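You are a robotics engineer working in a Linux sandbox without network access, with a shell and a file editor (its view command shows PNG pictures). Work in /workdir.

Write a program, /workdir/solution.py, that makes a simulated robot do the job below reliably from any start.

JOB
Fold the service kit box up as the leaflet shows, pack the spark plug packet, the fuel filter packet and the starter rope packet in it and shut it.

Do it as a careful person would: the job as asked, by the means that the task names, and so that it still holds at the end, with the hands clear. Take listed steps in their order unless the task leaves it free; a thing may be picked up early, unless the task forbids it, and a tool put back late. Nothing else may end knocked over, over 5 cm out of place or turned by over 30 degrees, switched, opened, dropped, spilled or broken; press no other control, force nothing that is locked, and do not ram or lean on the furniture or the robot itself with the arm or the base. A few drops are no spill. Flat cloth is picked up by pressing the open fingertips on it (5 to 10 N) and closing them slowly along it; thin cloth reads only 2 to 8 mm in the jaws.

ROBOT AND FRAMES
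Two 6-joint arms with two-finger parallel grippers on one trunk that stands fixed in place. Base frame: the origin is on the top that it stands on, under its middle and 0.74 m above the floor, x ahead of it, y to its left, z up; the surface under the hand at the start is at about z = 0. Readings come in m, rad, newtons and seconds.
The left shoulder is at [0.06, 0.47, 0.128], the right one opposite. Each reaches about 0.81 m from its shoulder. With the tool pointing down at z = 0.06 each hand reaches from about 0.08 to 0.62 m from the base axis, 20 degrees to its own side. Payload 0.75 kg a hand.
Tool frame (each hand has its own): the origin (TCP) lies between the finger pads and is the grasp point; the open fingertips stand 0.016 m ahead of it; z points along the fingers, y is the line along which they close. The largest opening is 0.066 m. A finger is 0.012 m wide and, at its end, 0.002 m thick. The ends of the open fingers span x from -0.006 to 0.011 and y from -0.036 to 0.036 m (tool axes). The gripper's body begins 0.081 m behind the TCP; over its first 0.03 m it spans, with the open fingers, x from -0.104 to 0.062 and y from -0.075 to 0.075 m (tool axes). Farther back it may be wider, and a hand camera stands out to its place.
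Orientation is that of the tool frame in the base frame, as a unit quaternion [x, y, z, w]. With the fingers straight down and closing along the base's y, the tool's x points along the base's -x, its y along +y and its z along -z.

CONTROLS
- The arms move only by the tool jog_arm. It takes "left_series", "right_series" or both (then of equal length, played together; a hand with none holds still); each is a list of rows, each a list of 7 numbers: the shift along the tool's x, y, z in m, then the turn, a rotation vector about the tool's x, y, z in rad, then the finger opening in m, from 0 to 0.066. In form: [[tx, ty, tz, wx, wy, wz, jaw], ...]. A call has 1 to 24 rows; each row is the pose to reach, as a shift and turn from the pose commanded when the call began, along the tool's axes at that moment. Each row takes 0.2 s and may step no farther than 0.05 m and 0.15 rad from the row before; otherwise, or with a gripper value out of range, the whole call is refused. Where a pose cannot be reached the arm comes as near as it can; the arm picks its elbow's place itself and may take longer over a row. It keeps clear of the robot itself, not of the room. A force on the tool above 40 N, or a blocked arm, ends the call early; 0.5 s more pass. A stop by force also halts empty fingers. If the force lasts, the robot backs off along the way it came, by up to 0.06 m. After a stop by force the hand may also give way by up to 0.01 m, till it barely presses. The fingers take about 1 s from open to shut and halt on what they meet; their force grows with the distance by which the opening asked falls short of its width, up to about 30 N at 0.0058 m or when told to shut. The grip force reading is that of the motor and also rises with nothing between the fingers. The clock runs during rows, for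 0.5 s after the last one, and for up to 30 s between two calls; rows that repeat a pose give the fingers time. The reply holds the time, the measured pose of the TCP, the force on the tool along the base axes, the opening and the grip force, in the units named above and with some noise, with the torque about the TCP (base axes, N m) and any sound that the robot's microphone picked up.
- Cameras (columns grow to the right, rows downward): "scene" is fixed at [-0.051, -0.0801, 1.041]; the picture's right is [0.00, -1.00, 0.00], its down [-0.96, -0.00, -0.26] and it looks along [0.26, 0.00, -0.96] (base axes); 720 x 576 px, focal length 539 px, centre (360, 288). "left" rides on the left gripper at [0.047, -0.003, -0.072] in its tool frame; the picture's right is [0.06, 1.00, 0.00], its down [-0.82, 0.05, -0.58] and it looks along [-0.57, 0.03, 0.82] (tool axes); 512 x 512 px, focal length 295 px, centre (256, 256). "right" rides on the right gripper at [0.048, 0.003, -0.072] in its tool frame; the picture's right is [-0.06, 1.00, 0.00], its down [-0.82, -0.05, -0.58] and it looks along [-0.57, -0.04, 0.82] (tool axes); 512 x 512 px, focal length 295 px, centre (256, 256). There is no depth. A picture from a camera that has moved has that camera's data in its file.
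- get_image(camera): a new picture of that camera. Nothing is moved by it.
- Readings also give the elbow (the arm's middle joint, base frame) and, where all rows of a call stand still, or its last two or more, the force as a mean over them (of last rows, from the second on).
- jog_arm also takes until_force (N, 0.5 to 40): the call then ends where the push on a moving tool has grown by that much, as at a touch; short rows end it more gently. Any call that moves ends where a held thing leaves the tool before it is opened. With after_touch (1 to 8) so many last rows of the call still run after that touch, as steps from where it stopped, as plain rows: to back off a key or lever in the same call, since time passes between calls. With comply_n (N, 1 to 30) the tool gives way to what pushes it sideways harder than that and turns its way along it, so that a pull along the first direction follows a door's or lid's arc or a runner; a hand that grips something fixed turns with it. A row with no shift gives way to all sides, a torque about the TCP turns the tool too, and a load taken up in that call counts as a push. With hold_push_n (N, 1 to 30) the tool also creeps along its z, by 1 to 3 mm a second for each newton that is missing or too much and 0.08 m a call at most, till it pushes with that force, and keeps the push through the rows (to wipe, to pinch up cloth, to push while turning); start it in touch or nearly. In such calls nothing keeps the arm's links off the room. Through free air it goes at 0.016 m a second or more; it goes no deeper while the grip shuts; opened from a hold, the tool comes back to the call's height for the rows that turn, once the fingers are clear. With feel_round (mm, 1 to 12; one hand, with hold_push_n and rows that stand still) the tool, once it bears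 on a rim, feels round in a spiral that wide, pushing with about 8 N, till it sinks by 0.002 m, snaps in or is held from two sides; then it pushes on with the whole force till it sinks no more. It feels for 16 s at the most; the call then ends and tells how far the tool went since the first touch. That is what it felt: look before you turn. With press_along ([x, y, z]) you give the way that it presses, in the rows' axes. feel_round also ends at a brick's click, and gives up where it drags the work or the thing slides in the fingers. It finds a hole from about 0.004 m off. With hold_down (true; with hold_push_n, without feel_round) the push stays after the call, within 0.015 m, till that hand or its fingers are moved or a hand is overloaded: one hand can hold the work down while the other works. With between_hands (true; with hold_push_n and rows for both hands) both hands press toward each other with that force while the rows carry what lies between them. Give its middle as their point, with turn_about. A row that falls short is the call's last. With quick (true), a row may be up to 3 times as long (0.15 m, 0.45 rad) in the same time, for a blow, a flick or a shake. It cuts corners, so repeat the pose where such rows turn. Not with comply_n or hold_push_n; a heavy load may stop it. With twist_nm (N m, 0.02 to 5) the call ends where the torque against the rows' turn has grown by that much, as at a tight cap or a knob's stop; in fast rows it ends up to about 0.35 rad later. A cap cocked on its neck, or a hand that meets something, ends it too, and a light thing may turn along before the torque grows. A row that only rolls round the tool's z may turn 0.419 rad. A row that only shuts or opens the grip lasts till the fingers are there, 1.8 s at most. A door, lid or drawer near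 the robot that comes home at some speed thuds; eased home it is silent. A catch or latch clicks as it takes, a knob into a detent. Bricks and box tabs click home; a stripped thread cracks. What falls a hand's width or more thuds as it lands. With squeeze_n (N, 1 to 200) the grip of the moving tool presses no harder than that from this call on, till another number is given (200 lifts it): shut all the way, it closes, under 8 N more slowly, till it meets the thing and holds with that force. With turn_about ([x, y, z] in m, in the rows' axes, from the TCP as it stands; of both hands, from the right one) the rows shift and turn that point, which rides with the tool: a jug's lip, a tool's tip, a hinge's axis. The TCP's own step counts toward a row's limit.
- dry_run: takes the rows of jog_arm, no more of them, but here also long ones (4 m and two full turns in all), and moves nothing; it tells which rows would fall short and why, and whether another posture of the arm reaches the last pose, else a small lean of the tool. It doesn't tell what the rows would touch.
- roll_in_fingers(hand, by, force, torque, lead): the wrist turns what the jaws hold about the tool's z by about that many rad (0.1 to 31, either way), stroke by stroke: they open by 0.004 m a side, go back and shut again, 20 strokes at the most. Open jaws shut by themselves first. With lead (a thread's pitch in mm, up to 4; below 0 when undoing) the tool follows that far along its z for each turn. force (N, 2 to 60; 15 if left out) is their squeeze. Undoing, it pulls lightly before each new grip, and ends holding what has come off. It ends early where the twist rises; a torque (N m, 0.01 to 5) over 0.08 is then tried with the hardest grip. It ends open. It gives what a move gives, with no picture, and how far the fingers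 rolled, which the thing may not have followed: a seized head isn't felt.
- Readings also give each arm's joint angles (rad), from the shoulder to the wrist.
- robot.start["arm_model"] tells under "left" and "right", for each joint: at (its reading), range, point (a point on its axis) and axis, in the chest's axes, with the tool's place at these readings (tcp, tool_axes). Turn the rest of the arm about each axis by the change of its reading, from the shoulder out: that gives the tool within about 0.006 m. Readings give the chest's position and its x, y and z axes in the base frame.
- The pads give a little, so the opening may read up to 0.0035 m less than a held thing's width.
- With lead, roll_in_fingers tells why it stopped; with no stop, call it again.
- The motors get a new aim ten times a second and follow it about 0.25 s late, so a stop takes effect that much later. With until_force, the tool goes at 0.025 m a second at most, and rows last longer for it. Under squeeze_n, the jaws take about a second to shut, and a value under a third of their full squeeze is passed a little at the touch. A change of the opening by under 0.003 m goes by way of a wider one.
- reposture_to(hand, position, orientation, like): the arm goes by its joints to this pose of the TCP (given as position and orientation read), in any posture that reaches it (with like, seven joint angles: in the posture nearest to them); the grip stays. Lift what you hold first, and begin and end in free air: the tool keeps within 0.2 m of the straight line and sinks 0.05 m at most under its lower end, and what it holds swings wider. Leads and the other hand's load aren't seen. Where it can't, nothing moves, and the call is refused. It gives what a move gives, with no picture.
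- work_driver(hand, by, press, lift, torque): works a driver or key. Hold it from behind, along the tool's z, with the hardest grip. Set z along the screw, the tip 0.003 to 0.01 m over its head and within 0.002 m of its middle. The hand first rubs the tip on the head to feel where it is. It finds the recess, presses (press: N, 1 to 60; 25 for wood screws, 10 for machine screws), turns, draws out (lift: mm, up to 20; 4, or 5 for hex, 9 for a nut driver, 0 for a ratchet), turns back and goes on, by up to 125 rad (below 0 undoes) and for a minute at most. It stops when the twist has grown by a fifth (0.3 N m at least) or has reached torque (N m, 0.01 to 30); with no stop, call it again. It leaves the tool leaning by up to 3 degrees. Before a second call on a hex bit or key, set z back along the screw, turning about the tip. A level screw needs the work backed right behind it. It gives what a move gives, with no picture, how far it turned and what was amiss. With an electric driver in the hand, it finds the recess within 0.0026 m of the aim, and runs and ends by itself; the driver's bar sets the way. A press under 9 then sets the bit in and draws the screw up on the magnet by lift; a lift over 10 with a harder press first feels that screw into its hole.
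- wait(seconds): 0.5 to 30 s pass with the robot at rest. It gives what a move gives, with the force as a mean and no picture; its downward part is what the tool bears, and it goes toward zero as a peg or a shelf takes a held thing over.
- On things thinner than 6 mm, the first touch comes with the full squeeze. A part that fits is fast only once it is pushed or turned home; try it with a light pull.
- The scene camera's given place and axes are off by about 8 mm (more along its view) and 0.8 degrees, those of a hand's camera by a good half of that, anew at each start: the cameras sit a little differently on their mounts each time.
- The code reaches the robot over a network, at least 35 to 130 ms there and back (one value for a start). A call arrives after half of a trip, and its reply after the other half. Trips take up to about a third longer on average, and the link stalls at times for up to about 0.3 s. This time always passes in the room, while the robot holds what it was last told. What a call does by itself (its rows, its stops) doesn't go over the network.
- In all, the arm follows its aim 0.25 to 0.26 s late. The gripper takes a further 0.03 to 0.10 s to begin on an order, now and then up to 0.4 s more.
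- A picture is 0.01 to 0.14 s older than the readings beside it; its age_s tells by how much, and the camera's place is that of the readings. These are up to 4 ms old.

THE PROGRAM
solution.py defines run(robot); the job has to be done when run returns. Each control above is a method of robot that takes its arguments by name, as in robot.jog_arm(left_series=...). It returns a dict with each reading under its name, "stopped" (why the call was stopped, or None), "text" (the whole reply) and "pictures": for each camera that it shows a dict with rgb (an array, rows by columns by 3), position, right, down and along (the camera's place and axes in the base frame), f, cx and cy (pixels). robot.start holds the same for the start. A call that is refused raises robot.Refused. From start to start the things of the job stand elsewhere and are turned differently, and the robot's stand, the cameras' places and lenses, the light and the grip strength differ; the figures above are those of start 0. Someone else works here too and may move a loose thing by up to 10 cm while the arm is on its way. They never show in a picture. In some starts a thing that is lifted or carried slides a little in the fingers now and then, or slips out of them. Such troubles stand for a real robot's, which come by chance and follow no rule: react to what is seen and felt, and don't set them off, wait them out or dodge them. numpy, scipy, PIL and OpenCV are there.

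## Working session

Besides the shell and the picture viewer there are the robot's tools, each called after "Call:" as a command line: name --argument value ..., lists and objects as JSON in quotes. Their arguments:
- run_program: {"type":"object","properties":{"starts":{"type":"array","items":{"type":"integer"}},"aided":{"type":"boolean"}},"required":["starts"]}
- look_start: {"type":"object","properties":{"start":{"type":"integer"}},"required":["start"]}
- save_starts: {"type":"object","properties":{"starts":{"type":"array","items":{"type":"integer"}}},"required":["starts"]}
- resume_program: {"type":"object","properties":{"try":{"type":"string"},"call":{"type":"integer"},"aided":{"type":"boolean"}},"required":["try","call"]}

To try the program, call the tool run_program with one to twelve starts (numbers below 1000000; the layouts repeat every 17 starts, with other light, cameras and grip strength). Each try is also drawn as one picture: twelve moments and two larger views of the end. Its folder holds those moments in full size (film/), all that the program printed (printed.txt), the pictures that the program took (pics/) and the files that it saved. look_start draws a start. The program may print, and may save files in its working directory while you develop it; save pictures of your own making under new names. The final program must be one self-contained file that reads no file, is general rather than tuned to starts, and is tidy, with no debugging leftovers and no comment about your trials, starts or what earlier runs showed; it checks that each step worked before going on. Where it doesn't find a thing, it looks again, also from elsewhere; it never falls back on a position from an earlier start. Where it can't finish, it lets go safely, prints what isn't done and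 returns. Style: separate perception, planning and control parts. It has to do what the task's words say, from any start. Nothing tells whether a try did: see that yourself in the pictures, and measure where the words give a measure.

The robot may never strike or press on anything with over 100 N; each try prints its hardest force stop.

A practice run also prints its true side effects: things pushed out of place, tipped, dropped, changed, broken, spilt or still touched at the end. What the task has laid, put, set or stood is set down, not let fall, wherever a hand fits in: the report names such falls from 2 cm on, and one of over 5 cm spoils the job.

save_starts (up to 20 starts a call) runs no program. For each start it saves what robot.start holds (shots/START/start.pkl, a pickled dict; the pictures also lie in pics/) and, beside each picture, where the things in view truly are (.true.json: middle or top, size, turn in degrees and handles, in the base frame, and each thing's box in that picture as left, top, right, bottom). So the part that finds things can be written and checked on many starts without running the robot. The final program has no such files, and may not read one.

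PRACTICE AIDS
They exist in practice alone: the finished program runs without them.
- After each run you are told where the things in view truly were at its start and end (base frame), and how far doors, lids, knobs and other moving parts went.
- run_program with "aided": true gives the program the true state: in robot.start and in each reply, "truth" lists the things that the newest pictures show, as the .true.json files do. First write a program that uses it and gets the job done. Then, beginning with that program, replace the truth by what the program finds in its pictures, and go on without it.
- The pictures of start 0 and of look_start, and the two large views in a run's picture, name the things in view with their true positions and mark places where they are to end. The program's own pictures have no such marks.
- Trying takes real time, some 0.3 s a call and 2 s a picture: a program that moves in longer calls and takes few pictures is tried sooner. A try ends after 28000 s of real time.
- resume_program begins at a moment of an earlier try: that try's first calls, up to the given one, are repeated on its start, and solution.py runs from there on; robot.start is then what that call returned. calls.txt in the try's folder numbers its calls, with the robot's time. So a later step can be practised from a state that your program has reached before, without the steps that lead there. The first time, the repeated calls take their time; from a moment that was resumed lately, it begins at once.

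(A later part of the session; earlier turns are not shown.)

```bash
cd /workdir; sed -n 251,460p src/30_strokes.py
```

```text
    for lean, spacing in ((0, 360), (22, 45), (38, 30), (52, 30)):
        for bearing, roll in itertools.product(range(0, 360, spacing), range(4)):
            axes = pointing_down(bearing, lean, roll)
            corner = TIP - np.sign(axes[2].round(2)) * [0.005, 0.002, 0]
            holds += [Hold(tool_at([x / 1000, y / 1000, CARD], axes, corner), lean / 400, 0.004) for x in xs for y in ys]
    return holds


def wall_holds():
    """Ways to press the fingertips on an end of the front wall, with their edge level across its top."""
    holds = []
    for s, turn, lean, roll in itertools.product((-1, 1), (-20, 0, 20, 38), (35, 48, 60), (1, -1)):
        inward = rotation(-s * turn * DEG * EZ) @ (-s * EX)
        point = np.array([s * 0.086, -0.0575, RIM]) + 0.002 * rotation(np.cross(inward, EZ) * lean * DEG) @ inward
        holds.append(Hold(tool_at(point, leaning(inward, lean * DEG, roll, 0)), lean / 600 + abs(turn) / 300, 0.004))
    return holds


def _flap_site(name):
    """Hinge point, length, places along the edge to work at, and hold points for a panel that starts on the table."""
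    hinge, s = PANELS[name].hinge, PANELS[name].outward[0]
    if name in FRONT:
        return PANELS["front wall"].hinge, 0.0992, (0, -0.022, 0.022), flat_holds((-45, 0, 45), (-10, 25))
    if name.endswith("wing"):
        return hinge + 0.015 * EY, 0.0395, (0,), flat_holds((0, -35 * s, -65 * s), (140, 190))
    return hinge, 0.0474, (0, -0.03, 0.03), flat_holds((-10 * s, -45 * s), (-35, 0, 35))


def lift_step(angles, name):
    hinge, length, places, holds = _flap_site(name)
    # pushed harder, the front would buckle at its upper crease, which would then take all of the roll
    end, push, fold = (45 * DEG, 7.5, 36 * DEG) if name in FRONT else (40 * DEG, 15, 40 * DEG)
    strokes = [Stroke(lift_stroke(name, hinge + along * HINGE_AXES[name], length, end, push, roll), abs(along))
               for along in places for roll in (1, -1)]
    return Step("lift", name, strokes, holds, [angles, {**angles, name: end}, at_rest(angles, {name: fold})], family(name))


def fold_step(angles, name):
    (hinge, length, places, holds), out = _flap_site(name), PANELS[name].outward
    if name == "front wall":
        wall, rolled = angles["front wall"] / DEG, fold_of(angles, "inner wall") / DEG
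        schedule = [front_angles(a, rolled + min(2 * (a - wall), 18)) for a in np.linspace(wall, 86, 13)]
    else:
        first, *others = (146, 132, 146, 156, 134, 150, 158, 164) if name.endswith("side") else (170,)
        schedule = [{name: a} for a in np.r_[np.linspace(angles[name], first * DEG, 13), np.array(others) * DEG]]
    edge, panel = hinge * [1, 1, 0] + length * out, "inner wall" if name in FRONT else name
    strokes = [Stroke(fold_stroke(angles, name, panel, edge + along * HINGE_AXES[name], schedule, lean * DEG, roll, tilt * DEG),
                      cost + abs(along) + (lean - 32) / 200)
               for along in places for lean in (32, 45) for roll in (1, -1) for tilt, cost in TILTS[:3]]
    shapes = [{**angles, **folds} for folds in schedule[::3]] + [at_rest(angles, schedule[-1])]
    if name.endswith("side"):      # the floor sets the ears back
        shapes[-1].update({ear: -35 * DEG for ear in family(name) - {name}})
    return Step("fold", name, strokes, holds, shapes, family(name))


def ear_step(angles, name):
    s, side = PANELS[PANELS[name].parent].outward[0], PANELS[name].parent
    holds = flat_holds((-10 * s, -45 * s), (-30, 0, 30)) + flat_holds((-50, 0, 50), [88, 140, 190] + [-135, -88] * int(angles["front wall"] < 3 * DEG))
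    strokes = [Stroke(ear_stroke(angles, name, roll, tilt * DEG), cost) for roll in (1, -1) for tilt, cost in TILTS]
    shapes = [{**angles, name: a} for a in np.r_[np.linspace(angles[name], 165 * DEG, 6), 84 * DEG]]
    return Step("pinch", name, strokes, holds, shapes, {name, side})


def raise_step(angles, name):
    end = 86 * DEG
    strokes = [Stroke(raise_stroke(angles, side + " wing", end, slant * DEG, roll), (43 - slant) / 300)
               for side in SIDES for slant in (43, 15, -10) for roll in (1, -1)]
    shapes = [{**angles, name: a} for a in np.r_[np.linspace(angles[name], end, 6), rest_after(end)]]
    return Step("pinch", name, strokes, flat_holds((-40, -15, 15, 40), (0, 15, 30)), shapes, family(name))


def bend_step(angles, name):
    """Only a light crease of the flap keeps the lid shut. The inner wall is turned together with the wall top, about the lower
    of their creases; left to itself, the upper one might take all of the roll, and the tabs would not reach their slots."""
    if name == "flap":
        crease, y, end, down = name, FLAP_HINGE + 0.011, {name: 102 * DEG}, 0
    else:
        angles = {**angles, "wall top": fold_of(angles, name), "inner wall": 0.0}
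        crease, y, end, down = "wall top", -0.1107, {"front wall": 33 * DEG, "wall top": 106 * DEG}, 9
    strokes = [Stroke(bend_stroke(angles, crease, [x, y, CARD / 2], end, down, lead * DEG, roll, tilt * DEG), cost + abs(x) + lead / 200)
               for x in (0, -0.02, 0.02) for lead in (0, 15, 28) for roll in (1, -1) for tilt, cost in TILTS]
    shapes = [{**angles, **{part: angles[part] + t * (end[part] - angles[part]) for part in end}} for t in np.linspace(0, 1, 6)]
    return Step("pinch", name, strokes, [], shapes + [at_rest(angles, end)], family(crease) | set(end))


def roll_step(angles, name):
    strokes = [Stroke(roll_stroke(angles, x, roll, tilt * DEG), cost + abs(x))
               for x in (0, -0.015, 0.015) for roll in (1, -1) for tilt, cost in TILTS]
    shapes = [angles] + [{**angles, **front_angles(wall, rolled)} for wall, rolled in ((66, 72), (88, 92), (88, 140), (90, 180))]
    shapes.append({**angles, **front_angles(90, 180), **{part: 88 * DEG for part in PANELS if part.endswith(("side", "front ear"))}})
    return Step("roll", name, strokes, flat_holds((-50, -20, 20, 50), (10, 25)), shapes,
                set(FRONT) | {"left front ear", "right front ear"})


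def latch_step(angles, name):
    strokes = [Stroke(latch_stroke(x, roll, tilt * DEG), cost + abs(x)) for x in (0, -0.04, 0.04) for roll in (1, -1) for tilt, cost in TILTS]
    return Step("latch", name, strokes, flat_holds((-50, -20, 20, 50), (10, 25, 140)), [angles, {**angles, **front_angles(90, 180)}],
                set(FRONT) | {"left front ear", "right front ear"})


def shut_step(angles, name):
    if lid_slope(angles) < 14 * DEG:
        strokes = [Stroke(press_stroke(x, roll, tilt * DEG), cost + abs(x)) for x in (0, -0.03, 0.03) for roll in (1, -1) for tilt, cost in TILTS]
        return Step("press_home", name, strokes, [], [angles, {**angles, **tucked(90 * DEG, 0)}], family("back wall"))
    strokes = [Stroke(shut_stroke(angles, x, roll, tilt * DEG), cost + abs(x))
               for x in (0, -0.025, 0.025) for roll in (1, -1) for tilt, cost in TILTS]
    if is_ajar(angles):
        return Step("shut", name, strokes, [], [angles, {**angles, **tucked(90 * DEG, 0)}], family("back wall"))
    shapes = [angles, {**angles, "back wall": angles["back wall"] / 2 + 45 * DEG}]
    shapes += [{**angles, "back wall": 90 * DEG, "lid": max(a * DEG, angles["lid"])} for a in (0, 22, 45, 90)]
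    shapes[-1:-1] = [{**shapes[-1], "lid": 62 * DEG}]
    shapes[-1]["flap"] = 88 * DEG
    return Step("shut", name, strokes, wall_holds(), shapes, family("back wall"))


Handle = namedtuple("Handle", "hover grip pinch cost")


def handles(angles):
    """Ways to slide the carton: both fingertips pressed on a small flat panel, or a pinch on a side wall."""
    found, lid_flat = [], angles["back wall"] + angles["lid"] < 3 * DEG
    for side, s in SIDES.items():
        spots = [((0.107, -0.087), 0), ((0.107, 0.086), 0)] if abs(angles[side + " side"]) < 3 * DEG else []
        spots += [((0.122, 0.177), 0.3)] if lid_flat and angles[side + " wing"] < 3 * DEG else []
        for ((x, y), cost), roll, (tilt, extra) in itertools.product(spots, (1, -1), TILTS):
            axes = leaning(EY, 0, roll, tilt * DEG)
            T = tool_at([s * x, y, CARD + tip_drop(axes)], axes)
            found.append(Handle(Waypoint(raised(T, 0.04), JAW_OPEN), Waypoint(T, 0.044, -14 * EZ), False, cost + extra))
        for y, roll, (tilt, extra) in itertools.product((0, -0.025, 0.025) * int(angles[side + " side"] > 55 * DEG and not is_ajar(angles)), (1, -1), TILTS):
            wall = panel_pose(angles, side + " side")
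            axes = tool_axes(rotation(EZ * tilt * DEG) @ (-s * EX), roll * EZ)
            hover, grip = (wall @ tool_at([s * (HALF_WIDTH + height), y, CARD / 2], axes) for height in (0.08, 0.025))
            found.append(Handle(Waypoint(hover, 0.045), Waypoint(grip, 0.03), True, extra + 4 * abs(y)))
    return found


def grasps(size):
    """Tool poses that take a packet, in its own frame, each with the width between the pads and a cost."""
    poses, widths, costs = [], [], []
    for closing, width, extra in ((EY, size[1], 0), (EX, size[0], 0.25))[:1 + (size[0] < 0.058)]:
        for roll, lean, (skew, cost) in itertools.product((1, -1), (0, 16, -16, 32, -32, 46, -46, 51, -51), SKEWS):
            if (width + 0.012 * abs(np.sin(skew * DEG))) / np.cos(skew * DEG) > JAW_OPEN - 0.005:
                continue
            axes = rotation(skew * DEG * EZ) @ leaning(closing, 0, roll, lean * DEG)
            short = 0.008 * unit(axes[:, 2] * [1, 1, 0]) * (abs(lean) > 50)      # for the longest reach, by the near end
            poses.append(tool_at((0.004 + tip_drop(axes) - 0.007 * axes[2, 2]) * EZ - short, axes, TIP - 0.007 * EZ))
            widths.append(width)
            costs.append(extra + cost + abs(lean) / 150)
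    return np.array(poses), np.array(widths), np.array(costs)


def slots(name):
    """Poses for a packet in the carton, and their costs: side by side, and clear of the front, where the flap swings in."""
    best = {"starter rope": -0.006, "fuel filter": 0.048, "spark plug": -0.056}[name]
    places = np.array([(x, 0.005, yaw) for x in (best, best - 0.006, best + 0.006, -0.056, -0.028, 0, 0.028, 0.056) for yaw in (np.pi / 2, -np.pi / 2)])
    return pose(CARD * EZ) @ table_pose(*places.T), np.minimum(10 * np.abs(places[:, 0] - best), 0.5)


def in_carton(packet):
    """Whether a packet, placed in the carton's frame, lies on the floor and out of the way of the wings and the flap."""
    x, y, _ = transform(table_pose(*packet.place), cuboid_corners(packet.size)).T
    return np.abs(x).max() < 0.084 and y.min() > -0.044 and y.max() < 0.058


def next_moves(angles, tries, latched):
    """The steps, as maker and panel, of which any may come next; none once the carton is ready to be packed.
    tries counts the steps made so far, and latched tells that the front's tabs are home."""
    degrees = {name: fold_of(angles, name) / DEG for name in PANELS}
    front_ears, back_ears = ([side + end for side in SIDES] for end in (" front ear", " back ear"))

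    def creasing(names, good, bearable):
        return [(lift_step if degrees[name] < 5 else fold_step, name) for name in names
                if degrees[name] < (good if tries[fold_step, name] < 3 else bearable)]

    def turning_in(names, good, bearable):
        return [(ear_step, name) for name in names if degrees[name] < (good if tries[ear_step, name] < 2 + 2 * latched else bearable)]

    wall, rolled = degrees["front wall"], degrees["inner wall"]
    if is_rolled(angles):
        if tries[latch_step, "inner wall"] < (1 if latched else 3):
            return [(latch_step, "inner wall")]
        if degrees["back wall"] < 25:
            return turning_in(back_ears, 83, 77) + creasing([side + " wing" for side in SIDES], 86, 80) or [(raise_step, "back wall")]
        return [(bend_step, "flap")] * bool(degrees["flap"] < (40 if tries[bend_step, "flap"] < 3 else 30))
    sides = [side + " side" for side in SIDES if max(degrees[side + " front ear"], degrees[side + " back ear"]) < 40]
    if wall < 28 and rolled < 42:
        front = lift_step if 2 * wall + rolled < (12 if tries[lift_step, "front wall"] < 4 else 6) else fold_step, "front wall"
    else:
        front = bend_step if rolled < (42 if tries[bend_step, "inner wall"] < 3 else 30) else roll_step, "inner wall"
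    return creasing(sides, 83, 74) or turning_in(front_ears + back_ears, 76 if wall < 5 else 60, 60) or [front]


def scans_after(step):
    """The panels to measure after a step, parents first, each with the range in which its fold may lie."""
    ranges = {step.panel: (-50 if step.panel.endswith("ear") else -3, 100 if step.panel in ("back wall", "lid") else 115)}
    if step.panel in FRONT:
        ranges = dict(zip(FRONT, ((-3, 70), (0, 29), (-3, 60)) if step.panel == "front wall" else ((20, 97), (0, 99), (-3, 125))))
    if step.panel == "flap":
        ranges = {"back wall": (15, 55), "lid": (-12, 25), "flap": (-3, 90)}
    if step.panel == "lid":
        ranges = {"back wall": (20, 96), "lid": (-3, 100), "flap": (20, 110)}
    if step.kind == "fold" and step.panel.endswith("side"):
        ranges.update({ear: (-60, 25) for ear in sorted(family(step.panel) - {step.panel})})
    return {name: np.array(limits) * DEG for name, limits in ranges.items()}
```

```bash
cd /workdir; cat src/50_servo.py
```

```text
# ======================================================================================
# Control: the arms
# ======================================================================================


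class Trouble(Exception):
    """A step did not work."""


class NoWay(Trouble):
    """A move was not made, for want of room."""


class Overload(Trouble):
    """The robot has stopped at its force limit."""


class Moved(Trouble):
    """The carton is not where the step was planned for."""


class Stuck(Exception):
    """Trying again is of no use."""


class Arm:
    """One arm's latest readings, its last command, and a learnt model of how it trails commands."""

    def __init__(self, hand):
        self.hand = hand
        self.command, self.jaw_command = None, JAW_OPEN
        self.exact = False              # whether the command is known, not guessed
        self.heading = np.zeros(6)
        self.aim = None                 # the last waypoint that was asked for
        # per joint: lag by friction (rad) and sag per unit of gravity torque (rad per N m)
        self.trail = np.array([[2.4, 0], [17.5, -3.6], [7, -1.9], [2, -20], [3, -16], [4, 0]]) / 1000
        self.trail_spread = np.array([np.diag([a, b]) ** 2.0 for a, b in
                                      np.array([[1, 0], [3, 0.5], [2, 0.5], [1, 8], [1, 6], [1.5, 0]]) / 1000])

    def read(self, reply):
        self.read_pose = pose(reply[self.hand + "_position"],
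                              Rotation.from_quat(reply[self.hand + "_orientation"]).as_matrix())
        self.read_joints = np.delete(reply[self.hand + "_joint angles"], 2)
        self.jaw = reply[self.hand + "_grip_width"]
        self.force = np.array(reply[self.hand + "_contact_force"])

    def lead(self, joints, heading):
        """How far the command must lie beyond joints for the arm to get there."""
        return self.trail[:, 0] * heading + self.trail[:, 1] * gravity_torque(self.hand, joints)

    def learn(self, moving):
        """Refine the trailing model, or else the guess at the command, from where the joints that were moving have come to rest."""
        lag = solve_joints(self.hand, self.command) - self.read_joints
        if not self.exact:
            self.command = forward(self.hand, self.read_joints + np.where(moving, self.lead(self.read_joints, self.heading), lag))
            return
        for j, terms in enumerate(np.column_stack([self.heading, gravity_torque(self.hand, self.read_joints)])):
            if moving[j]:
                gain = self.trail_spread[j] @ terms / (terms @ self.trail_spread[j] @ terms + 0.002 ** 2)
                self.trail[j] += gain * np.clip(lag[j] - terms @ self.trail[j], -0.006, 0.006)
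                self.trail_spread[j] -= np.outer(gain, terms @ self.trail_spread[j])


class Servo:
    """Moves the true tool poses along given paths, allowing for joint offsets, friction and sag."""

    ROWS = 24
    SAFE_READING = 34       # N; the robot stops at 40

    def __init__(self, robot, estimator):
        self.robot, self.estimator = robot, estimator
        self.arms = {hand: Arm(hand) for hand in HANDS}
        self.clicks = 0
        self.overloads = 0          # each makes the arms press less, till a step has worked
        self.carrying = False       # otherwise it is no harm when card slides out of the fingers
        self._read(robot.start)
        for hand in HANDS:
            self.guess_command(hand)

    def _read(self, reply):
        self.reply = reply
        self.clicks += str(reply.get("heard")).count("click")
        for arm in self.arms.values():
            arm.read(reply)

    def guess_command(self, hand):
        """The command of an arm that was told to stay where it was, and has since sagged until friction held it."""
        arm = self.arms[hand]
        sag = arm.lead(arm.read_joints, 0)
        lead = np.sign(sag) * np.maximum(np.abs(sag) - arm.trail[:, 0], 0)
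        arm.command, arm.exact = forward(hand, arm.read_joints + lead), False

    def joints(self, hand):
        return solve_joints(hand, self.tool(hand))

    def tool(self, hand):
        arm = self.arms[hand]
        return self.estimator.corrected(hand, arm.read_joints, arm.read_pose)

    def view(self, camera, picture=None):
        picture = picture or self.robot.get_image(camera=camera)["pictures"][camera]
        if camera == "scene":
            return View(camera, picture)
        arm = self.arms[camera]
        return View(camera, picture, arm.read_joints, arm.read_pose)

    def wait(self, seconds):
        self._read(self.robot.wait(seconds=seconds))

    def synchronise(self, hand):
        """Rows count from the commanded pose, which a stop leaves unknown; naming a pose outright, in free air, mends that."""
        arm = self.arms[hand]
        if arm.exact:
            return
        self.guess_command(hand)
        T = raised(arm.command, 0.004)
        try:
            self._read(self.robot.reposture_to(hand=hand, position=T[:3, 3].tolist(), like=np.insert(arm.read_joints, 2, 0).tolist(),
                                               orientation=Rotation.from_matrix(T[:3, :3]).as_quat().tolist()))
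            arm.command, arm.exact = T, True
        except self.robot.Refused:
            pass

    def _targets(self, hand, path, onward):
        """Commanded poses, jaw openings and joint headings that make the arm pass through path."""
        arm, offsets, rows = self.arms[hand], self.estimator.offsets(hand), []
        before = anchor = solve_joints(hand, arm.aim.pose) - offsets if onward else arm.read_joints
        heading = arm.heading
        for joints, jaw, force in path:
            yielding, joints = joint_yield(hand, joints, force), joints - offsets
            change = joints - anchor
            moving = np.abs(change) > 0.0012
            heading, anchor = np.where(moving, np.sign(change), heading), np.where(moving, joints, anchor)
            if np.abs(joints - before).max() < 1e-5:
                heading = np.where(np.abs(yielding) > 0.002, np.sign(yielding), heading)
            if force.any():
                shares = np.linspace(1, 0.3, 15)
                readings = np.linalg.norm(np.outer(shares, force) + friction_force(hand, joints, heading), axis=1)
                yielding = yielding * shares[np.argmin(np.maximum(readings, self.SAFE_READING - 3 * min(self.overloads, 3)))]
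            rows.append((forward(hand, joints + arm.lead(joints, heading) + yielding), jaw, heading, np.abs(change) > 0.004))
            before = joints
        return rows

    def _play(self, targets, options):
        """Send the targets, cut into rows of allowed length, in as few calls as may be."""
        commands, rows = {hand: self.arms[hand].command for hand in targets}, []
        for k in range(max(map(len, targets.values()))):
            due = {hand: path[min(k, len(path) - 1)] for hand, path in targets.items()}
            steps = np.array([pose_step(commands[hand], due[hand][0]) for hand in due])
            parts = int((np.linalg.norm(steps.reshape(-1, 2, 3), axis=2) / [0.048, 0.145]).max()) + 1
            rows += [{hand: (blend(commands[hand], target[0], (i + 1) / parts), *target[1:3]) for hand, target in due.items()}
                     for i in range(parts)]
            commands = {hand: target[0] for hand, target in due.items()}
        while rows:
            batch, rows = rows[:self.ROWS], rows[self.ROWS:]
            try:
                self._read(self.robot.jog_arm(**options, **{
                    hand + "_series": [[*pose_step(self.arms[hand].command, row[hand][0]).tolist(), float(np.clip(row[hand][1], 0, JAW_OPEN))]
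                                       for row in batch] for hand in targets}))
            except self.robot.Refused as refusal:
                raise Trouble("a move was refused (%s)" % refusal)
            for hand, row in batch[-1].items():
                self.arms[hand].command, self.arms[hand].jaw_command, self.arms[hand].heading = row
            stop = self.reply["stopped"]
            if stop:
                for hand in HANDS:
                    self.guess_command(hand)
                if "left the tool" not in stop or self.carrying:
                    self.overloads += "force" in stop
                    raise (Overload if "force" in stop else Trouble)("the arm %s" % re.split(r" \(the|;", stop)[0])
                rows = batch[min(int(re.search(r"row (\d+)", stop).group(1)), len(batch)) - 1:] + rows
            elif any("out of reach" in key for key in self.reply):
                for hand in targets:
                    self.guess_command(hand)
                raise NoWay("an arm could not follow its path")

    def shift_aim(self, hand, shift):
        """Go on as if the last waypoint had lain that much farther."""
        arm = self.arms[hand]
        arm.aim = arm.aim._replace(pose=pose(shift) @ arm.aim.pose)

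    def follow(self, paths, free=False, onward=False, **options):
        """Play {hand: [(true joint angles, jaw, force to exert), ...]}, one entry a row; free says that nothing is touched."""
        targets = {hand: self._targets(hand, path, onward) for hand, path in paths.items()}
        for hand, path in paths.items():
            self.arms[hand].aim = Waypoint(forward(hand, path[-1][0]), *path[-1][1:])
        self._play(targets, options)
        if free:
            for hand, rows in targets.items():
                self.arms[hand].learn(rows[-1][3])

    def straight(self, hand, waypoints, step=0.02, turn=0.1, start=None):
        """Rows along straight tool moves through waypoints."""
        last, path = start or Waypoint(self.tool(hand), self.arms[hand].jaw_command), []
        for point in waypoints:
            point = Waypoint(*point)
            point = point._replace(jaw=last.jaw if point.jaw is None else point.jaw)
            move = pose_step(last.pose, point.pose)
            n = max(1, int(np.ceil(max(np.linalg.norm(move[:3]) / step, np.linalg.norm(move[3:]) / turn,
                                       abs(point.jaw - last.jaw) / 0.012, np.linalg.norm(point.force - last.force) / 6))))
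            path += [(solve_joints(hand, blend(last.pose, point.pose, t)), last.jaw + t * (point.jaw - last.jaw),
                      last.force + t * (point.force - last.force)) for t in np.arange(1, n + 1) / n]
            last = point
        return path

    def move(self, hand, waypoints, step=0.02, turn=0.1, free=False, onward=False, braced=False, **options):
        """onward goes on from the last waypoint, not from where the tool is; braced has the other hand, which is
        pressing down, push against this one's sideways forces."""
        paths = {hand: self.straight(hand, waypoints, step, turn, self.arms[hand].aim if onward else None)}
        if braced:
            T, jaw, _ = self.arms[OTHER[hand]].aim
            paths[OTHER[hand]] = [(solve_joints(OTHER[hand], T), jaw, bracing(force)) for _, _, force in paths[hand]]
        self.follow(paths, free, onward, **options)

    def grip(self, hand, jaw, **options):
        arm = self.arms[hand]
        self._play({hand: [(arm.command, jaw, arm.heading)] * 2}, options)
```

```bash
cd /workdir; cat src/20_perception.py
```

```text
# ======================================================================================
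# Perception: the carton, and with it the errors of the arms and cameras
# ======================================================================================


class View:
    """One picture with its camera's data as given, and the maps drawn from it."""

    DIRECTIONS = 8

    def __init__(self, camera, picture, joints=None, tool=None):
        self.camera, self.joints, self.tool = camera, joints, tool
        axes = np.column_stack([picture["right"], picture["down"], picture["along"]])
        self.given = pose(picture["position"], Rotation.from_matrix(axes).as_matrix())
        self.f, self.centre = picture["f"], np.array([picture["cx"], picture["cy"]]) - 0.5
        self.rgb = np.ascontiguousarray(picture["rgb"])
        self.size = np.array(self.rgb.shape[1::-1])
        r, g, b = self.logarithms(1.5)
        brightness, tint = self.rgb.max(2), np.maximum(np.abs(r - b), 1.6 * np.abs(r - g))
        self.robot = grown(opened((brightness < 72) & (tint < 0.33) | (brightness < 120) & (tint < 0.21), 2), 3)
        # wood, paper and robot are alike in this mix of colours, in any light; card stands out
        yellowness = 2 * g - r - b
        self.card = (yellowness > np.percentile(yellowness, 25) + 0.06) & (r - g > 0.03) & ~self.robot

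    def logarithms(self, blur):
        return np.moveaxis(np.log(cv2.GaussianBlur(np.float32(self.rgb), (0, 0), blur) + 10), 2, 0)

    def colours(self):
        """Masks of each packet's colour, and of yellow."""
        r, g, b = self.logarithms(0.7)
        return {"spark plug": (r - g > 0.6) & (g - b < 0.3), "starter rope": (g - r > 0.16) & (g - b > 0.05),
                "fuel filter": (b - r > 0.3) & (b - g > 0.15), "yellow": (g - b > 0.85) & (r - g < 0.45)}

    def edge_distances(self):
        """For each direction, the distance from each pixel to the nearest edge on card that runs across that direction."""
        r, g, b = self.logarithms(0.7)
        dx, dy = (cv2.Sobel(np.dstack([(r + g) / 2, 2 * (g - b), 0 * b]), -1, *order, scale=125) for order in ((1, 0), (0, 1)))
        edges = (cv2.Canny(np.int16(dx), np.int16(dy), 28, 55, L2gradient=True) > 0) & grown(self.card, 3)
        doubled = np.arctan2(2 * (dx * dy).sum(2), (dx * dx - dy * dy).sum(2))
        return np.array([cv2.distanceTransform(np.uint8(~(edges & (np.cos(doubled - 2 * np.pi * k / self.DIRECTIONS) > 0.72))), cv2.DIST_L2, 3)
                         for k in range(self.DIRECTIONS)], np.float16)

    def project(self, eye, points):
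        """Pixels of points seen from the camera pose eye; points behind it land far outside."""
        p = (points - eye[:3, 3]) @ eye[:3, :3]
        return np.where(p[..., 2:] > 0.01, self.f * p[..., :2] / np.maximum(p[..., 2:], 0.01) + self.centre, -1e4)

    def on_plane(self, eye, pixels, z):
        rays = lifted((np.asarray(pixels, float) - self.centre) / self.f, 1.0) @ eye[:3, :3].T
        return eye[:3, 3] + rays * (z - eye[2, 3]) / np.minimum(rays[..., 2:], -1e-3)

    def shows(self, pixels, border=3):
        return ((pixels > border) & (pixels < self.size - 1 - border)).all(-1)

    def cells(self, pixels):
        """Rows and columns of pixels, and which of them are in the picture and not on the robot."""
        columns, rows = np.moveaxis(np.clip(pixels + 0.5, 0, self.size - 1).astype(int), -1, 0)
        return rows, columns, self.shows(pixels) & ~self.robot[rows, columns]

    def votes(self, mask, pixels):
        """1 for pixels in the mask, -1 for others, and 0 for those that cannot be seen."""
        rows, columns, clear = self.cells(pixels)
        return (2.0 * mask[rows, columns] - 1) * clear

    def edge_votes(self, pixels, normals, within):
        """Like votes, for lying within so many pixels of an edge that runs across normals."""
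        rows, columns, clear = self.cells(pixels)
        directions = np.round(np.arctan2(normals[..., 1], normals[..., 0]) * self.DIRECTIONS / np.pi).astype(int) % self.DIRECTIONS
        return (1 - 1.6 * np.minimum(np.float32(self.edge_distances[directions, rows, columns]) / within, 1) ** 2) * clear

    def pose_jacobian(self, eye, points):
        """Change of each pixel with a small shift and turn of the camera along its own axes."""
        x, y, z = ((points - eye[:3, 3]) @ eye[:3, :3]).T
        x, y, o = x / z, y / z, np.zeros_like(z)
        return self.f * np.stack([np.stack([-1 / z, o, x / z, x * y, -1 - x * x, y], -1),
                                  np.stack([o, -1 / z, y / z, 1 + y * y, -x * y, -x], -1)], 1)

    def find_steps(self, pixels, normals, reach):
        """Distance along each normal to the likeliest step in colour, and how clear that step is."""
        offsets = np.arange(-reach - 1.5, reach + 1.6, 0.5)
        lines = (pixels[:, None] + offsets[:, None] * normals[:, None])[:, :, None] + np.outer([-2, 0, 2], [-1, 1]) * normals[:, None, None, ::-1]
        lines = np.float32(lines).reshape(len(pixels), -1, 2)
        colours = cv2.remap(np.float32(self.rgb), lines[..., 0], lines[..., 1], cv2.INTER_LINEAR, borderMode=cv2.BORDER_REPLICATE)
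        values = colours.reshape(len(pixels), -1, 3, 3).mean(2) @ np.array([[0.25, 0.25, 0], [0.5, 0.5, -1.2]]).T
        steps = np.linalg.norm(values[:, 2:] - values[:, :-2], axis=-1) / (values[..., 0].mean(1, keepdims=True) + 10)
        before, here, after, offsets = steps[:, :-2], steps[:, 1:-1], steps[:, 2:], offsets[2:-2]
        appeal = np.where((here >= before) & (here > after), np.minimum(here, 0.25), 0) * np.exp(-2 * (offsets / reach) ** 2)
        best = np.arange(len(pixels)), appeal.argmax(1)
        curve = np.minimum(before[best] - 2 * here[best] + after[best], -1e-6)
        return offsets[best[1]] + 0.25 * np.clip((before[best] - after[best]) / curve, -1, 1), here[best] * (appeal[best] > 0)


def grown(mask, pixels):
    return cv2.dilate(np.uint8(mask), np.ones((2 * pixels + 1,) * 2)) > 0


def opened(mask, pixels):
    return cv2.morphologyEx(np.uint8(mask), cv2.MORPH_OPEN, np.ones((2 * pixels + 1,) * 2)) > 0


def nudge(step):
    return pose(step[:3], rotation(step[3:]))


def pose_step(A, B):
    D = inverse(A) @ B
    return np.r_[D[:3, 3], rotation_vector(D[:3, :3])]


Edges = namedtuple("Edges", "points panels pixels normals weights")


def projected(view, eye, points, tangents, panels):
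    """Edge points as they lie in the picture; points that crowd together in it weigh less."""
    pixels = view.project(eye, points)
    along = view.project(eye, points + Shape.SPACING * tangents) - pixels
    return Edges(points, panels, pixels, unit(along[..., ::-1] * [1, -1]), np.minimum(np.linalg.norm(along, axis=-1) / 4, 1))


def chosen(edges, which):
    return Edges(*(column[which] for column in edges))


def _blank_lines(spacing):
    """Points on both borders of each cut edge and each crease: position, tangent, panel's number, and the side of the crease."""
    rows = []
    for number, (name, panel) in enumerate(PANELS.items()):
        lines = [(panel.cut, z, 0) for z in (0.0, CARD) if panel.cut]
        if panel.parent:
            axis = HINGE_AXES[name][:2]
            span = (panel.outline - panel.hinge[:2])[(panel.outline - panel.hinge[:2]) @ panel.outward[:2] < 0.002] @ axis
            lines += [([panel.hinge[:2] + np.outer([span.min(), span.max()], axis)], CARD / 2, side) for side in (1, -1)]
        for segments, z, side in lines:
            points, tangents = along_segments(segments, spacing)
            rows.append(np.column_stack([lifted(points, z), lifted(tangents, 0.0), np.tile([number, side], (len(points), 1))]))
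    rows = np.vstack(rows)
    return rows[:, :3], rows[:, 3:6], rows[:, 6].astype(int), rows[:, 7]


def _blank_map():
    """The number of the panel at each square millimetre of the flat blank."""
    grid = (np.stack(np.meshgrid(np.arange(600), np.arange(600), indexing="ij"), -1) - 299.5) / 1000
    numbers = np.full((600, 600), -1, np.int8)
    for number, panel in enumerate(PANELS.values()):
        numbers[inside_outline(panel.outline, grid)] = number
    return numbers


class Shape:
    """The carton at given fold angles, as a camera would see it."""

    SPACING = 0.004
    POINTS, TANGENTS, OWNERS, CREASE_SIDES = _blank_lines(SPACING)
    OUTWARD = np.array([panel.outward for panel in PANELS.values()])[OWNERS]
    MAP = _blank_map()
    GROUND = lifted(np.stack(np.meshgrid(np.arange(-0.18, 0.181, 0.012), np.arange(-0.2, 0.301, 0.012)), -1).reshape(-1, 2), 0.0)

    def __init__(self, angles):
        self.folds, self.poses = np.array([angles[name] for name in PANELS]), np.array(list(panel_poses(angles).values()))

    def hides(self, eye, points):
        """Which points have a panel between them and the camera."""
        local = (np.vstack([eye[:3, 3], points]) - self.poses[:, None, :3, 3]) @ self.poses[:, :3, :3] - CARD / 2 * EZ
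        panels, crossing = np.nonzero(local[:, :1, 2] * local[:, 1:, 2] < 0)
        a, b = local[panels, 0], local[panels, crossing + 1]
        x, y = np.clip((a + (b - a) * a[:, 2:] / (a[:, 2:] - b[:, 2:]))[:, :2] * 1000 + 300, 0, 599).astype(int).T
        return np.bincount(crossing[self.MAP[x, y] == panels], minlength=len(points)) > 0

    def edges(self, view, eye, names=PANELS):
        """The cut edges and bent creases of the named panels that the camera sees."""
        half = self.folds[self.OWNERS] / 2
        keep = np.array([name in names for name in PANELS])[self.OWNERS] & ((self.CREASE_SIDES == 0) | (np.abs(half) > 12 * DEG))
        half, sides, poses = half[keep, None], self.CREASE_SIDES[keep, None], self.poses[self.OWNERS[keep]]
        corner = CARD / 2 / np.where(sides * half > 0, np.maximum(np.cos(half), 0.5), 1)
        flat = self.POINTS[keep] + sides * corner * (self.OUTWARD[keep] * np.sin(half) + EZ * np.cos(half))
        points, tangents = (np.einsum("nij,nj->ni", poses[:, :3, :3], vectors) for vectors in (flat, self.TANGENTS[keep]))
        edges = projected(view, eye, points + poses[:, :3, 3], tangents, self.OWNERS[keep])
        edges = chosen(edges, view.cells(edges.pixels)[2])
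        return chosen(edges, ~self.hides(eye, edges.points))

    @classmethod
    def support(cls, view, eye, folds, name):
        """For each row of fold angles, how much of a panel's cut edges lies on edges in the picture."""
        own = np.flatnonzero((cls.OWNERS == NUMBERS[name]) & (cls.CREASE_SIDES == 0))[::3]
        T = panel_pose(dict(zip(PANELS, folds.T)), name)
        points, tangents = (vectors[own] @ np.swapaxes(T[:, :3, :3], 1, 2) for vectors in (cls.POINTS, cls.TANGENTS))
        edges = projected(view, eye, points + T[:, None, :3, 3], tangents, None)
        return (np.maximum(view.edge_votes(edges.pixels, edges.normals, 4), -0.1) * edges.weights).sum(1)

    def probes(self, eye):
        """Points that must show card (sign 1), and points of the table round about that must not (sign -1)."""
        faces = np.vstack([transform(T, lifted(FACE_POINTS[name], CARD / 2)) for T, name in zip(self.poses, PANELS)])
        ground = self.GROUND[~self.hides(eye, self.GROUND)]
        ground = ground[cdist(ground[:, :2], faces[::3, :2]).min(1) < 0.05]
        return np.vstack([faces, ground]), np.r_[np.ones(len(faces)), -np.ones(len(ground))]

    def levers(self, edges):
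        """How each edge point moves with each fold angle."""
        axes = np.array([T[:3, :3] @ HINGE_AXES[name] for T, name in zip(self.poses, PANELS)])
        hinges = np.array([transform(T, panel.hinge) for T, panel in zip(self.poses, PANELS.values())])
        return np.cross(axes, edges.points[:, None] - hinges) * CARRIES.T[edges.panels, :, None]


def scan_folds(sightings, angles, scans):
    """The folds that lay the edges of some panels best on those in the pictures, and whether they stand out from all others.
    sightings are views with the cameras' poses in the carton's frame; scans gives each panel's range, parents first.
    A beam search that ignores what is hidden is followed by a closer look at its best finds. Tucked-in lids, whose cut edges
    are all hidden, only take part in that."""
    def votes_for(folds):
        shape, votes = Shape(dict(zip(PANELS, folds))), np.zeros(len(PANELS))
        for view, eye in sightings:
            edges = shape.edges(view, eye)
            votes += np.bincount(edges.panels, view.edge_votes(edges.pixels, edges.normals, 3) * edges.weights, len(PANELS))
            if "lid" in scans:      # it cannot be where the packets show
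                face = view.project(eye, transform(shape.poses[NUMBERS["lid"]], lifted(FACE_POINTS["lid"], 0.0)))
                votes[NUMBERS["lid"]] -= 15 * (view.votes(view.colours["starter rope"] | view.colours["fuel filter"], face) > 0).sum()
        return votes

    beam, scores = np.array([[angles[name] for name in PANELS]]), np.zeros(1)
    for name, (low, high) in scans.items():
        grid = np.arange(low, high, {"back wall": 1, "lid": 1, "wall top": 14}.get(name, 1.5) * DEG)
        beam, scores = np.repeat(beam, len(grid), 0), np.repeat(scores, len(grid))
        beam[:, NUMBERS[name]] = np.resize(grid, len(beam))
        own = family(name).difference(*(family(other) for other in scans if other in family(name) - {name}))
        for (view, eye), part in itertools.product(sightings, own):
            scores += np.concatenate([Shape.support(view, eye, folds, part) for folds in np.array_split(beam, 1 + len(beam) // 2000)])
        if name == "lid":
            scores[lid_slope(dict(zip(PANELS, beam.T))) < 20 * DEG] = -np.inf
        beam, scores = (column[np.argsort(-scores)[:500]] for column in (beam, scores))
    guesses = [tucked(wall * DEG, slope * DEG) for wall in (86, 88, 90) for slope in np.arange(-4, 21, 1.5)]
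    guesses = [guess for guess in guesses if all(name in scans and fold < scans[name][1] for name, fold in guess.items())]
    beam = np.vstack([[{**angles, **guess}[name] for name in PANELS] for guess in guesses] + [beam])
    corners = np.concatenate([panel_pose(dict(zip(PANELS, beam.T)), name) @ lifted(lifted(PANELS[name].outline, 0.0), 1.0).T for name in scans], -1)
    finds = list(range(len(guesses) + 1))
    for k in range(len(beam)):
        if len(finds) < 60 + len(guesses) and np.abs(corners[finds] - corners[k]).max((1, 2)).min() > 0.0025:
            finds.append(k)
    votes, moving = np.array([votes_for(beam[k]) for k in finds]), CARRIES[[NUMBERS[name] for name in scans]].any(0)
    votes = votes.sum(1) - votes[:, ~moving].sum(1).max()      # it counts against a find that it would hide edges that are seen
    best = finds[votes.argmax()]
    rival = np.where(np.linalg.norm(corners[finds] - corners[best], axis=1).max(1) > 0.01, votes, 0).max()
    return {name: beam[best, NUMBERS[name]] for name in scans}, 0.9 * votes.max() > rival + 10


def _finger_edges():
    """Outline of the open fingertips in the tool frame, running so that the picture's normals point away from them."""
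    lines = [((8.5, 33, 15.5), (-1.5, 33, 15.5)), ((-2, 33, 13), (-6.8, 33, -14)), ((13.2, 43.6, -8.3), (8.7, 35, 14.3))]
    return along_segments([np.array(line[::-s]) * [1e-3, s * 1e-3, 1e-3] for s in (-1, 1) for line in lines], 0.001)


class Fit(namedtuple("Fit", "state covariance matched share")):
    """A proposed estimate, and the number and share of edge points that bear it out."""

    @property
    def good(self):
        return self.matched > 35 and self.share > 0.5


class Estimator:
    """Kalman filter over the arms' joint offsets, the cameras' mounting errors, and the carton's place and fold angles."""

    OFFSETS = {"left": slice(0, 6), "right": slice(12, 18)}
    MOUNT = {"left": slice(6, 12), "right": slice(18, 24), "scene": slice(24, 30)}
    CARTON, FOLDS = slice(30, 33), slice(33, 33 + len(PANELS))
    PICTURE_NOISE = np.r_[[0.0006] * 3, [0.0025] * 3] ** 2
    FINGER_EDGES = _finger_edges()

    def __init__(self):
        arm = [0.015, 0.012, 0.012, 0.04, 0.04, 0.04, 0.004, 0.004, 0.006, 0.007, 0.007, 0.007]
        self.covariance = np.diag(np.array(arm + arm + [0.008, 0.008, 0.016, 0.012, 0.012, 0.012, 1, 1, 1] + [0.001] * len(PANELS)) ** 2)
        self.state = np.zeros(len(self.covariance))

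    @property
    def carton(self):
        return table_pose(*self.state[self.CARTON])

    @property
    def angles(self):
        return self._angles(self.state)

    def _angles(self, state):
        return dict(zip(PANELS, state[self.FOLDS]))

    def doubt(self, name):
        """Standard deviation of a fold."""
        parts = [self.FOLDS.start + NUMBERS[part] for part in folded(name, 0)]
        return np.sqrt(self.covariance[np.ix_(parts, parts)].sum())

    def offsets(self, hand):
        return self.state[self.OFFSETS[hand]]

    def corrected(self, hand, joints, read_pose, state=None):
        """True pose of something on the hand whose pose is read as read_pose."""
        offsets = (self.state if state is None else state)[self.OFFSETS[hand]]
        return forward(hand, joints + offsets) @ inverse(forward(hand, joints)) @ read_pose

    def eye(self, view, state=None):
        """True pose of the view's camera in the base frame."""
        state = self.state if state is None else state
        eye = view.given @ nudge(state[self.MOUNT[view.camera]])
        return eye if view.camera == "scene" else self.corrected(view.camera, view.joints, eye, state)

    def carton_eye(self, view, state):
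        return inverse(table_pose(*state[self.CARTON])) @ self.eye(view, state)

    # ---- what is known without looking ----

    def _assume(self, indices, values, spreads):
        self.state[indices] = values
        self.covariance[indices, :] = self.covariance[:, indices] = 0
        self.covariance[indices, indices] = np.square(spreads)

    def place_carton(self, place, shift, turn):
        """Take a new guess at the carton's place, that uncertain and unrelated to all else."""
        self._assume(np.r_[self.CARTON], place, [shift, shift, turn])

    def expect_folds(self, angles, spread):
        for name, angle in angles.items():
            self._assume(self.FOLDS.start + NUMBERS[name], angle, spread)

    def blur_front(self):
        """The two creases on top of the front wall lie so close together that only their sum is well known."""
        parts, way = [self.FOLDS.start + NUMBERS[name] for name in FRONT], 0.4 * np.array([-0.14, 1, -0.86])
        self.covariance[np.ix_(parts, parts)] += np.outer(way, way)

    def loosen(self, shift, turn, fold=0.0):
        """The carton may have moved by about so much; a crease that has been bent may have, too."""
        folds = fold * np.where(np.abs(self.state[self.FOLDS]) > 2 * DEG, 1, 0.3) * (np.arange(len(PANELS)) > 0)
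        self.covariance[30:, 30:] += np.diag(np.r_[shift, shift, turn, folds] ** 2)

    # ---- what the pictures tell ----

    def _eye_jacobian(self, predict, view, state):
        eye, H = predict(view, state), np.zeros((6, len(state)))
        for k in np.r_[self.OFFSETS.get(view.camera, slice(0, 0)), self.MOUNT[view.camera], self.CARTON]:
            H[:, k] = pose_step(eye, predict(view, state + 1e-5 * (np.arange(len(state)) == k))) / 1e-5
        return H

    def _aligned(self, view, predict, points, telling, score):
        """The state that best lays a model on the picture, by a narrowing random search over what is uncertain of the camera's pose.
        score rates many tries at the pixels of points, given their blur; telling are those that the search is laid out for."""
        eye, draw, size = predict(view, self.state), np.random.default_rng(0), len(self.state)
        root = np.linalg.cholesky(self.covariance + 1e-12 * np.eye(size))
        eye_moves = self._eye_jacobian(predict, view, self.state) @ root
        ways = np.linalg.svd((view.pose_jacobian(eye, telling) @ eye_moves).reshape(-1, size), full_matrices=False)[2][:6]
        moves, pixels = view.pose_jacobian(eye, points) @ eye_moves @ ways.T, view.project(eye, points)
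        best, scatter = np.zeros(6), np.eye(6) * 2.0
        for _ in range(8):
            tries = np.vstack([best, draw.multivariate_normal(best, scatter, 400)])
            shifts = np.einsum("nij,kj->kni", moves, tries, optimize=True)
            blur = np.sqrt(np.median(shifts.var(0).sum(-1)))
            elite = tries[np.argsort((tries ** 2).sum(1) - score(pixels + shifts, blur))[:30]]
            best, scatter = elite[0], np.cov(elite.T) + 0.05 * scatter
            if blur < 2:
                break
        return self.state + root @ ways.T @ best

    def _refined(self, view, state, predict, edges_of):
        """Iterated Kalman update from the distances between the model's edges and the picture's, which has a small error
        of its own in the camera's pose."""
        n, jacobian = len(state), self._eye_jacobian(predict, view, state)
        x, mean, prior = np.r_[state, np.zeros(6)], np.r_[self.state, np.zeros(6)], np.diag(np.r_[np.zeros(n), 1 / self.PICTURE_NOISE])
        prior[:n, :n] = np.linalg.inv(self.covariance)
        for reach in (6, 4, 3, 3, 2.5, 2.5):
            eye = predict(view, x[:n]) @ nudge(x[n:])
            edges, levers = edges_of(eye, x[:n])
            if not len(edges.points):
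                return Fit(self.state, self.covariance, 0, 0)
            misses, clearness = view.find_steps(edges.pixels, edges.normals, reach)
            own = np.einsum("ni,nij->nj", edges.normals, view.pose_jacobian(eye, edges.points))
            J = np.hstack([own @ jacobian, own])
            J[:, self.FOLDS] = -np.einsum("nj,nkj->nk", own[:, :3], levers @ eye[:3, :3])
            found = edges.weights * np.clip(clearness / 0.05 - 0.8, 0, 1)
            weights = 0.15 * found / (max(0.6, reach / 3) ** 2 + misses ** 2)
            information = prior + J.T @ (J * weights[:, None])
            x = x + np.linalg.solve(information, prior @ (mean - x) + J.T @ (weights * misses))
        matched = found @ (np.abs(misses) < 1)
        return Fit(x[:n], np.linalg.inv(information)[:n, :n], matched, matched / (edges.weights.sum() + 1))

    def fit_fingers(self, view):
        """What the outline of the open fingertips tells of a hand camera's mounting."""
        def predict(view, state):
            return inverse(view.tool) @ view.given @ nudge(state[self.MOUNT[view.camera]])

        def edges_of(eye, state):
            edges = projected(view, eye, *self.FINGER_EDGES, np.zeros(len(self.FINGER_EDGES[0])))
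            return edges, np.zeros((len(edges.points), len(PANELS), 3))

        def score(pixels, blur):
            outside, inside = (light[view.cells(pixels + side * np.clip(blur / 2, 2.5, 9) * edges.normals)[:2]] for side in (1, -1))
            return np.clip((outside - inside) / 0.35, -1, 1).sum(-1)

        edges, light = edges_of(predict(view, self.state), None)[0], np.minimum(view.logarithms(1.0)[0], np.log(130))
        return self._refined(view, self._aligned(view, predict, edges.points, edges.points, score), predict, edges_of)

    def fit_carton(self, view, unknown=()):
        """What the view would make of the estimate, going by all panels but the unknown ones and those that hang on them."""
        def edges_of(eye, state):
            shape = Shape(self._angles(state))
            edges = shape.edges(view, eye, set(PANELS).difference(*map(family, unknown)))
            return edges, shape.levers(edges)

        def score(pixels, blur):
            return (view.edge_votes(pixels[:, :len(steady.points)], steady.normals, max(2.0, 0.3 * blur)) @ steady.weights
                    + 0.5 * view.votes(view.card, pixels[:, len(steady.points):]) @ signs)

        eye = self.carton_eye(view, self.state)
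        steady, (probes, signs) = edges_of(eye, self.state)[0], Shape(self.angles).probes(eye)
        inside = view.shows(view.project(eye, probes), -40)
        steady = chosen(steady, slice(None, None, 1 + len(steady.points) // 250))
        probes, signs = (column[inside][::1 + inside.sum() // 350] for column in (probes, signs))
        state = self.state if len(steady.points) < 12 else self._aligned(
            view, self.carton_eye, np.vstack([steady.points, probes]), steady.points, score)
        return self._refined(view, state, self.carton_eye, edges_of)

    def confirm(self, views, names):
        """Take over what the views tell, if two or more of them bear out the estimate and fix the folds of these panels."""
        trial, good = copy.deepcopy(self), 0
        for view in views:
            fit = trial.fit_carton(view)
            if fit.good:
                trial.accept(fit)
                good += 1
        sure = good >= 2 and all(trial.doubt(name) < 2 * DEG for name in names if name != "wall top")
        if sure:
            self.accept(trial)
        return sure

    def sensitivity(self, view, tool, name):
        """By how many pixels, all told, a panel's edges would move with its fold, were the view's camera riding on the pose tool."""
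        eye, shape = inverse(self.carton) @ tool @ inverse(view.tool) @ view.given, Shape(self.angles)
        edges = shape.edges(view, eye, {name})
        moves = np.einsum("nij,nj->ni", view.pose_jacobian(eye, edges.points)[..., :3], shape.levers(edges)[:, NUMBERS[name]] @ eye[:3, :3])
        return np.sqrt(edges.weights @ (moves * edges.normals).sum(1) ** 2)

    def accept(self, fit):
        self.state, self.covariance = fit.state, (fit.covariance + fit.covariance.T) / 2
```

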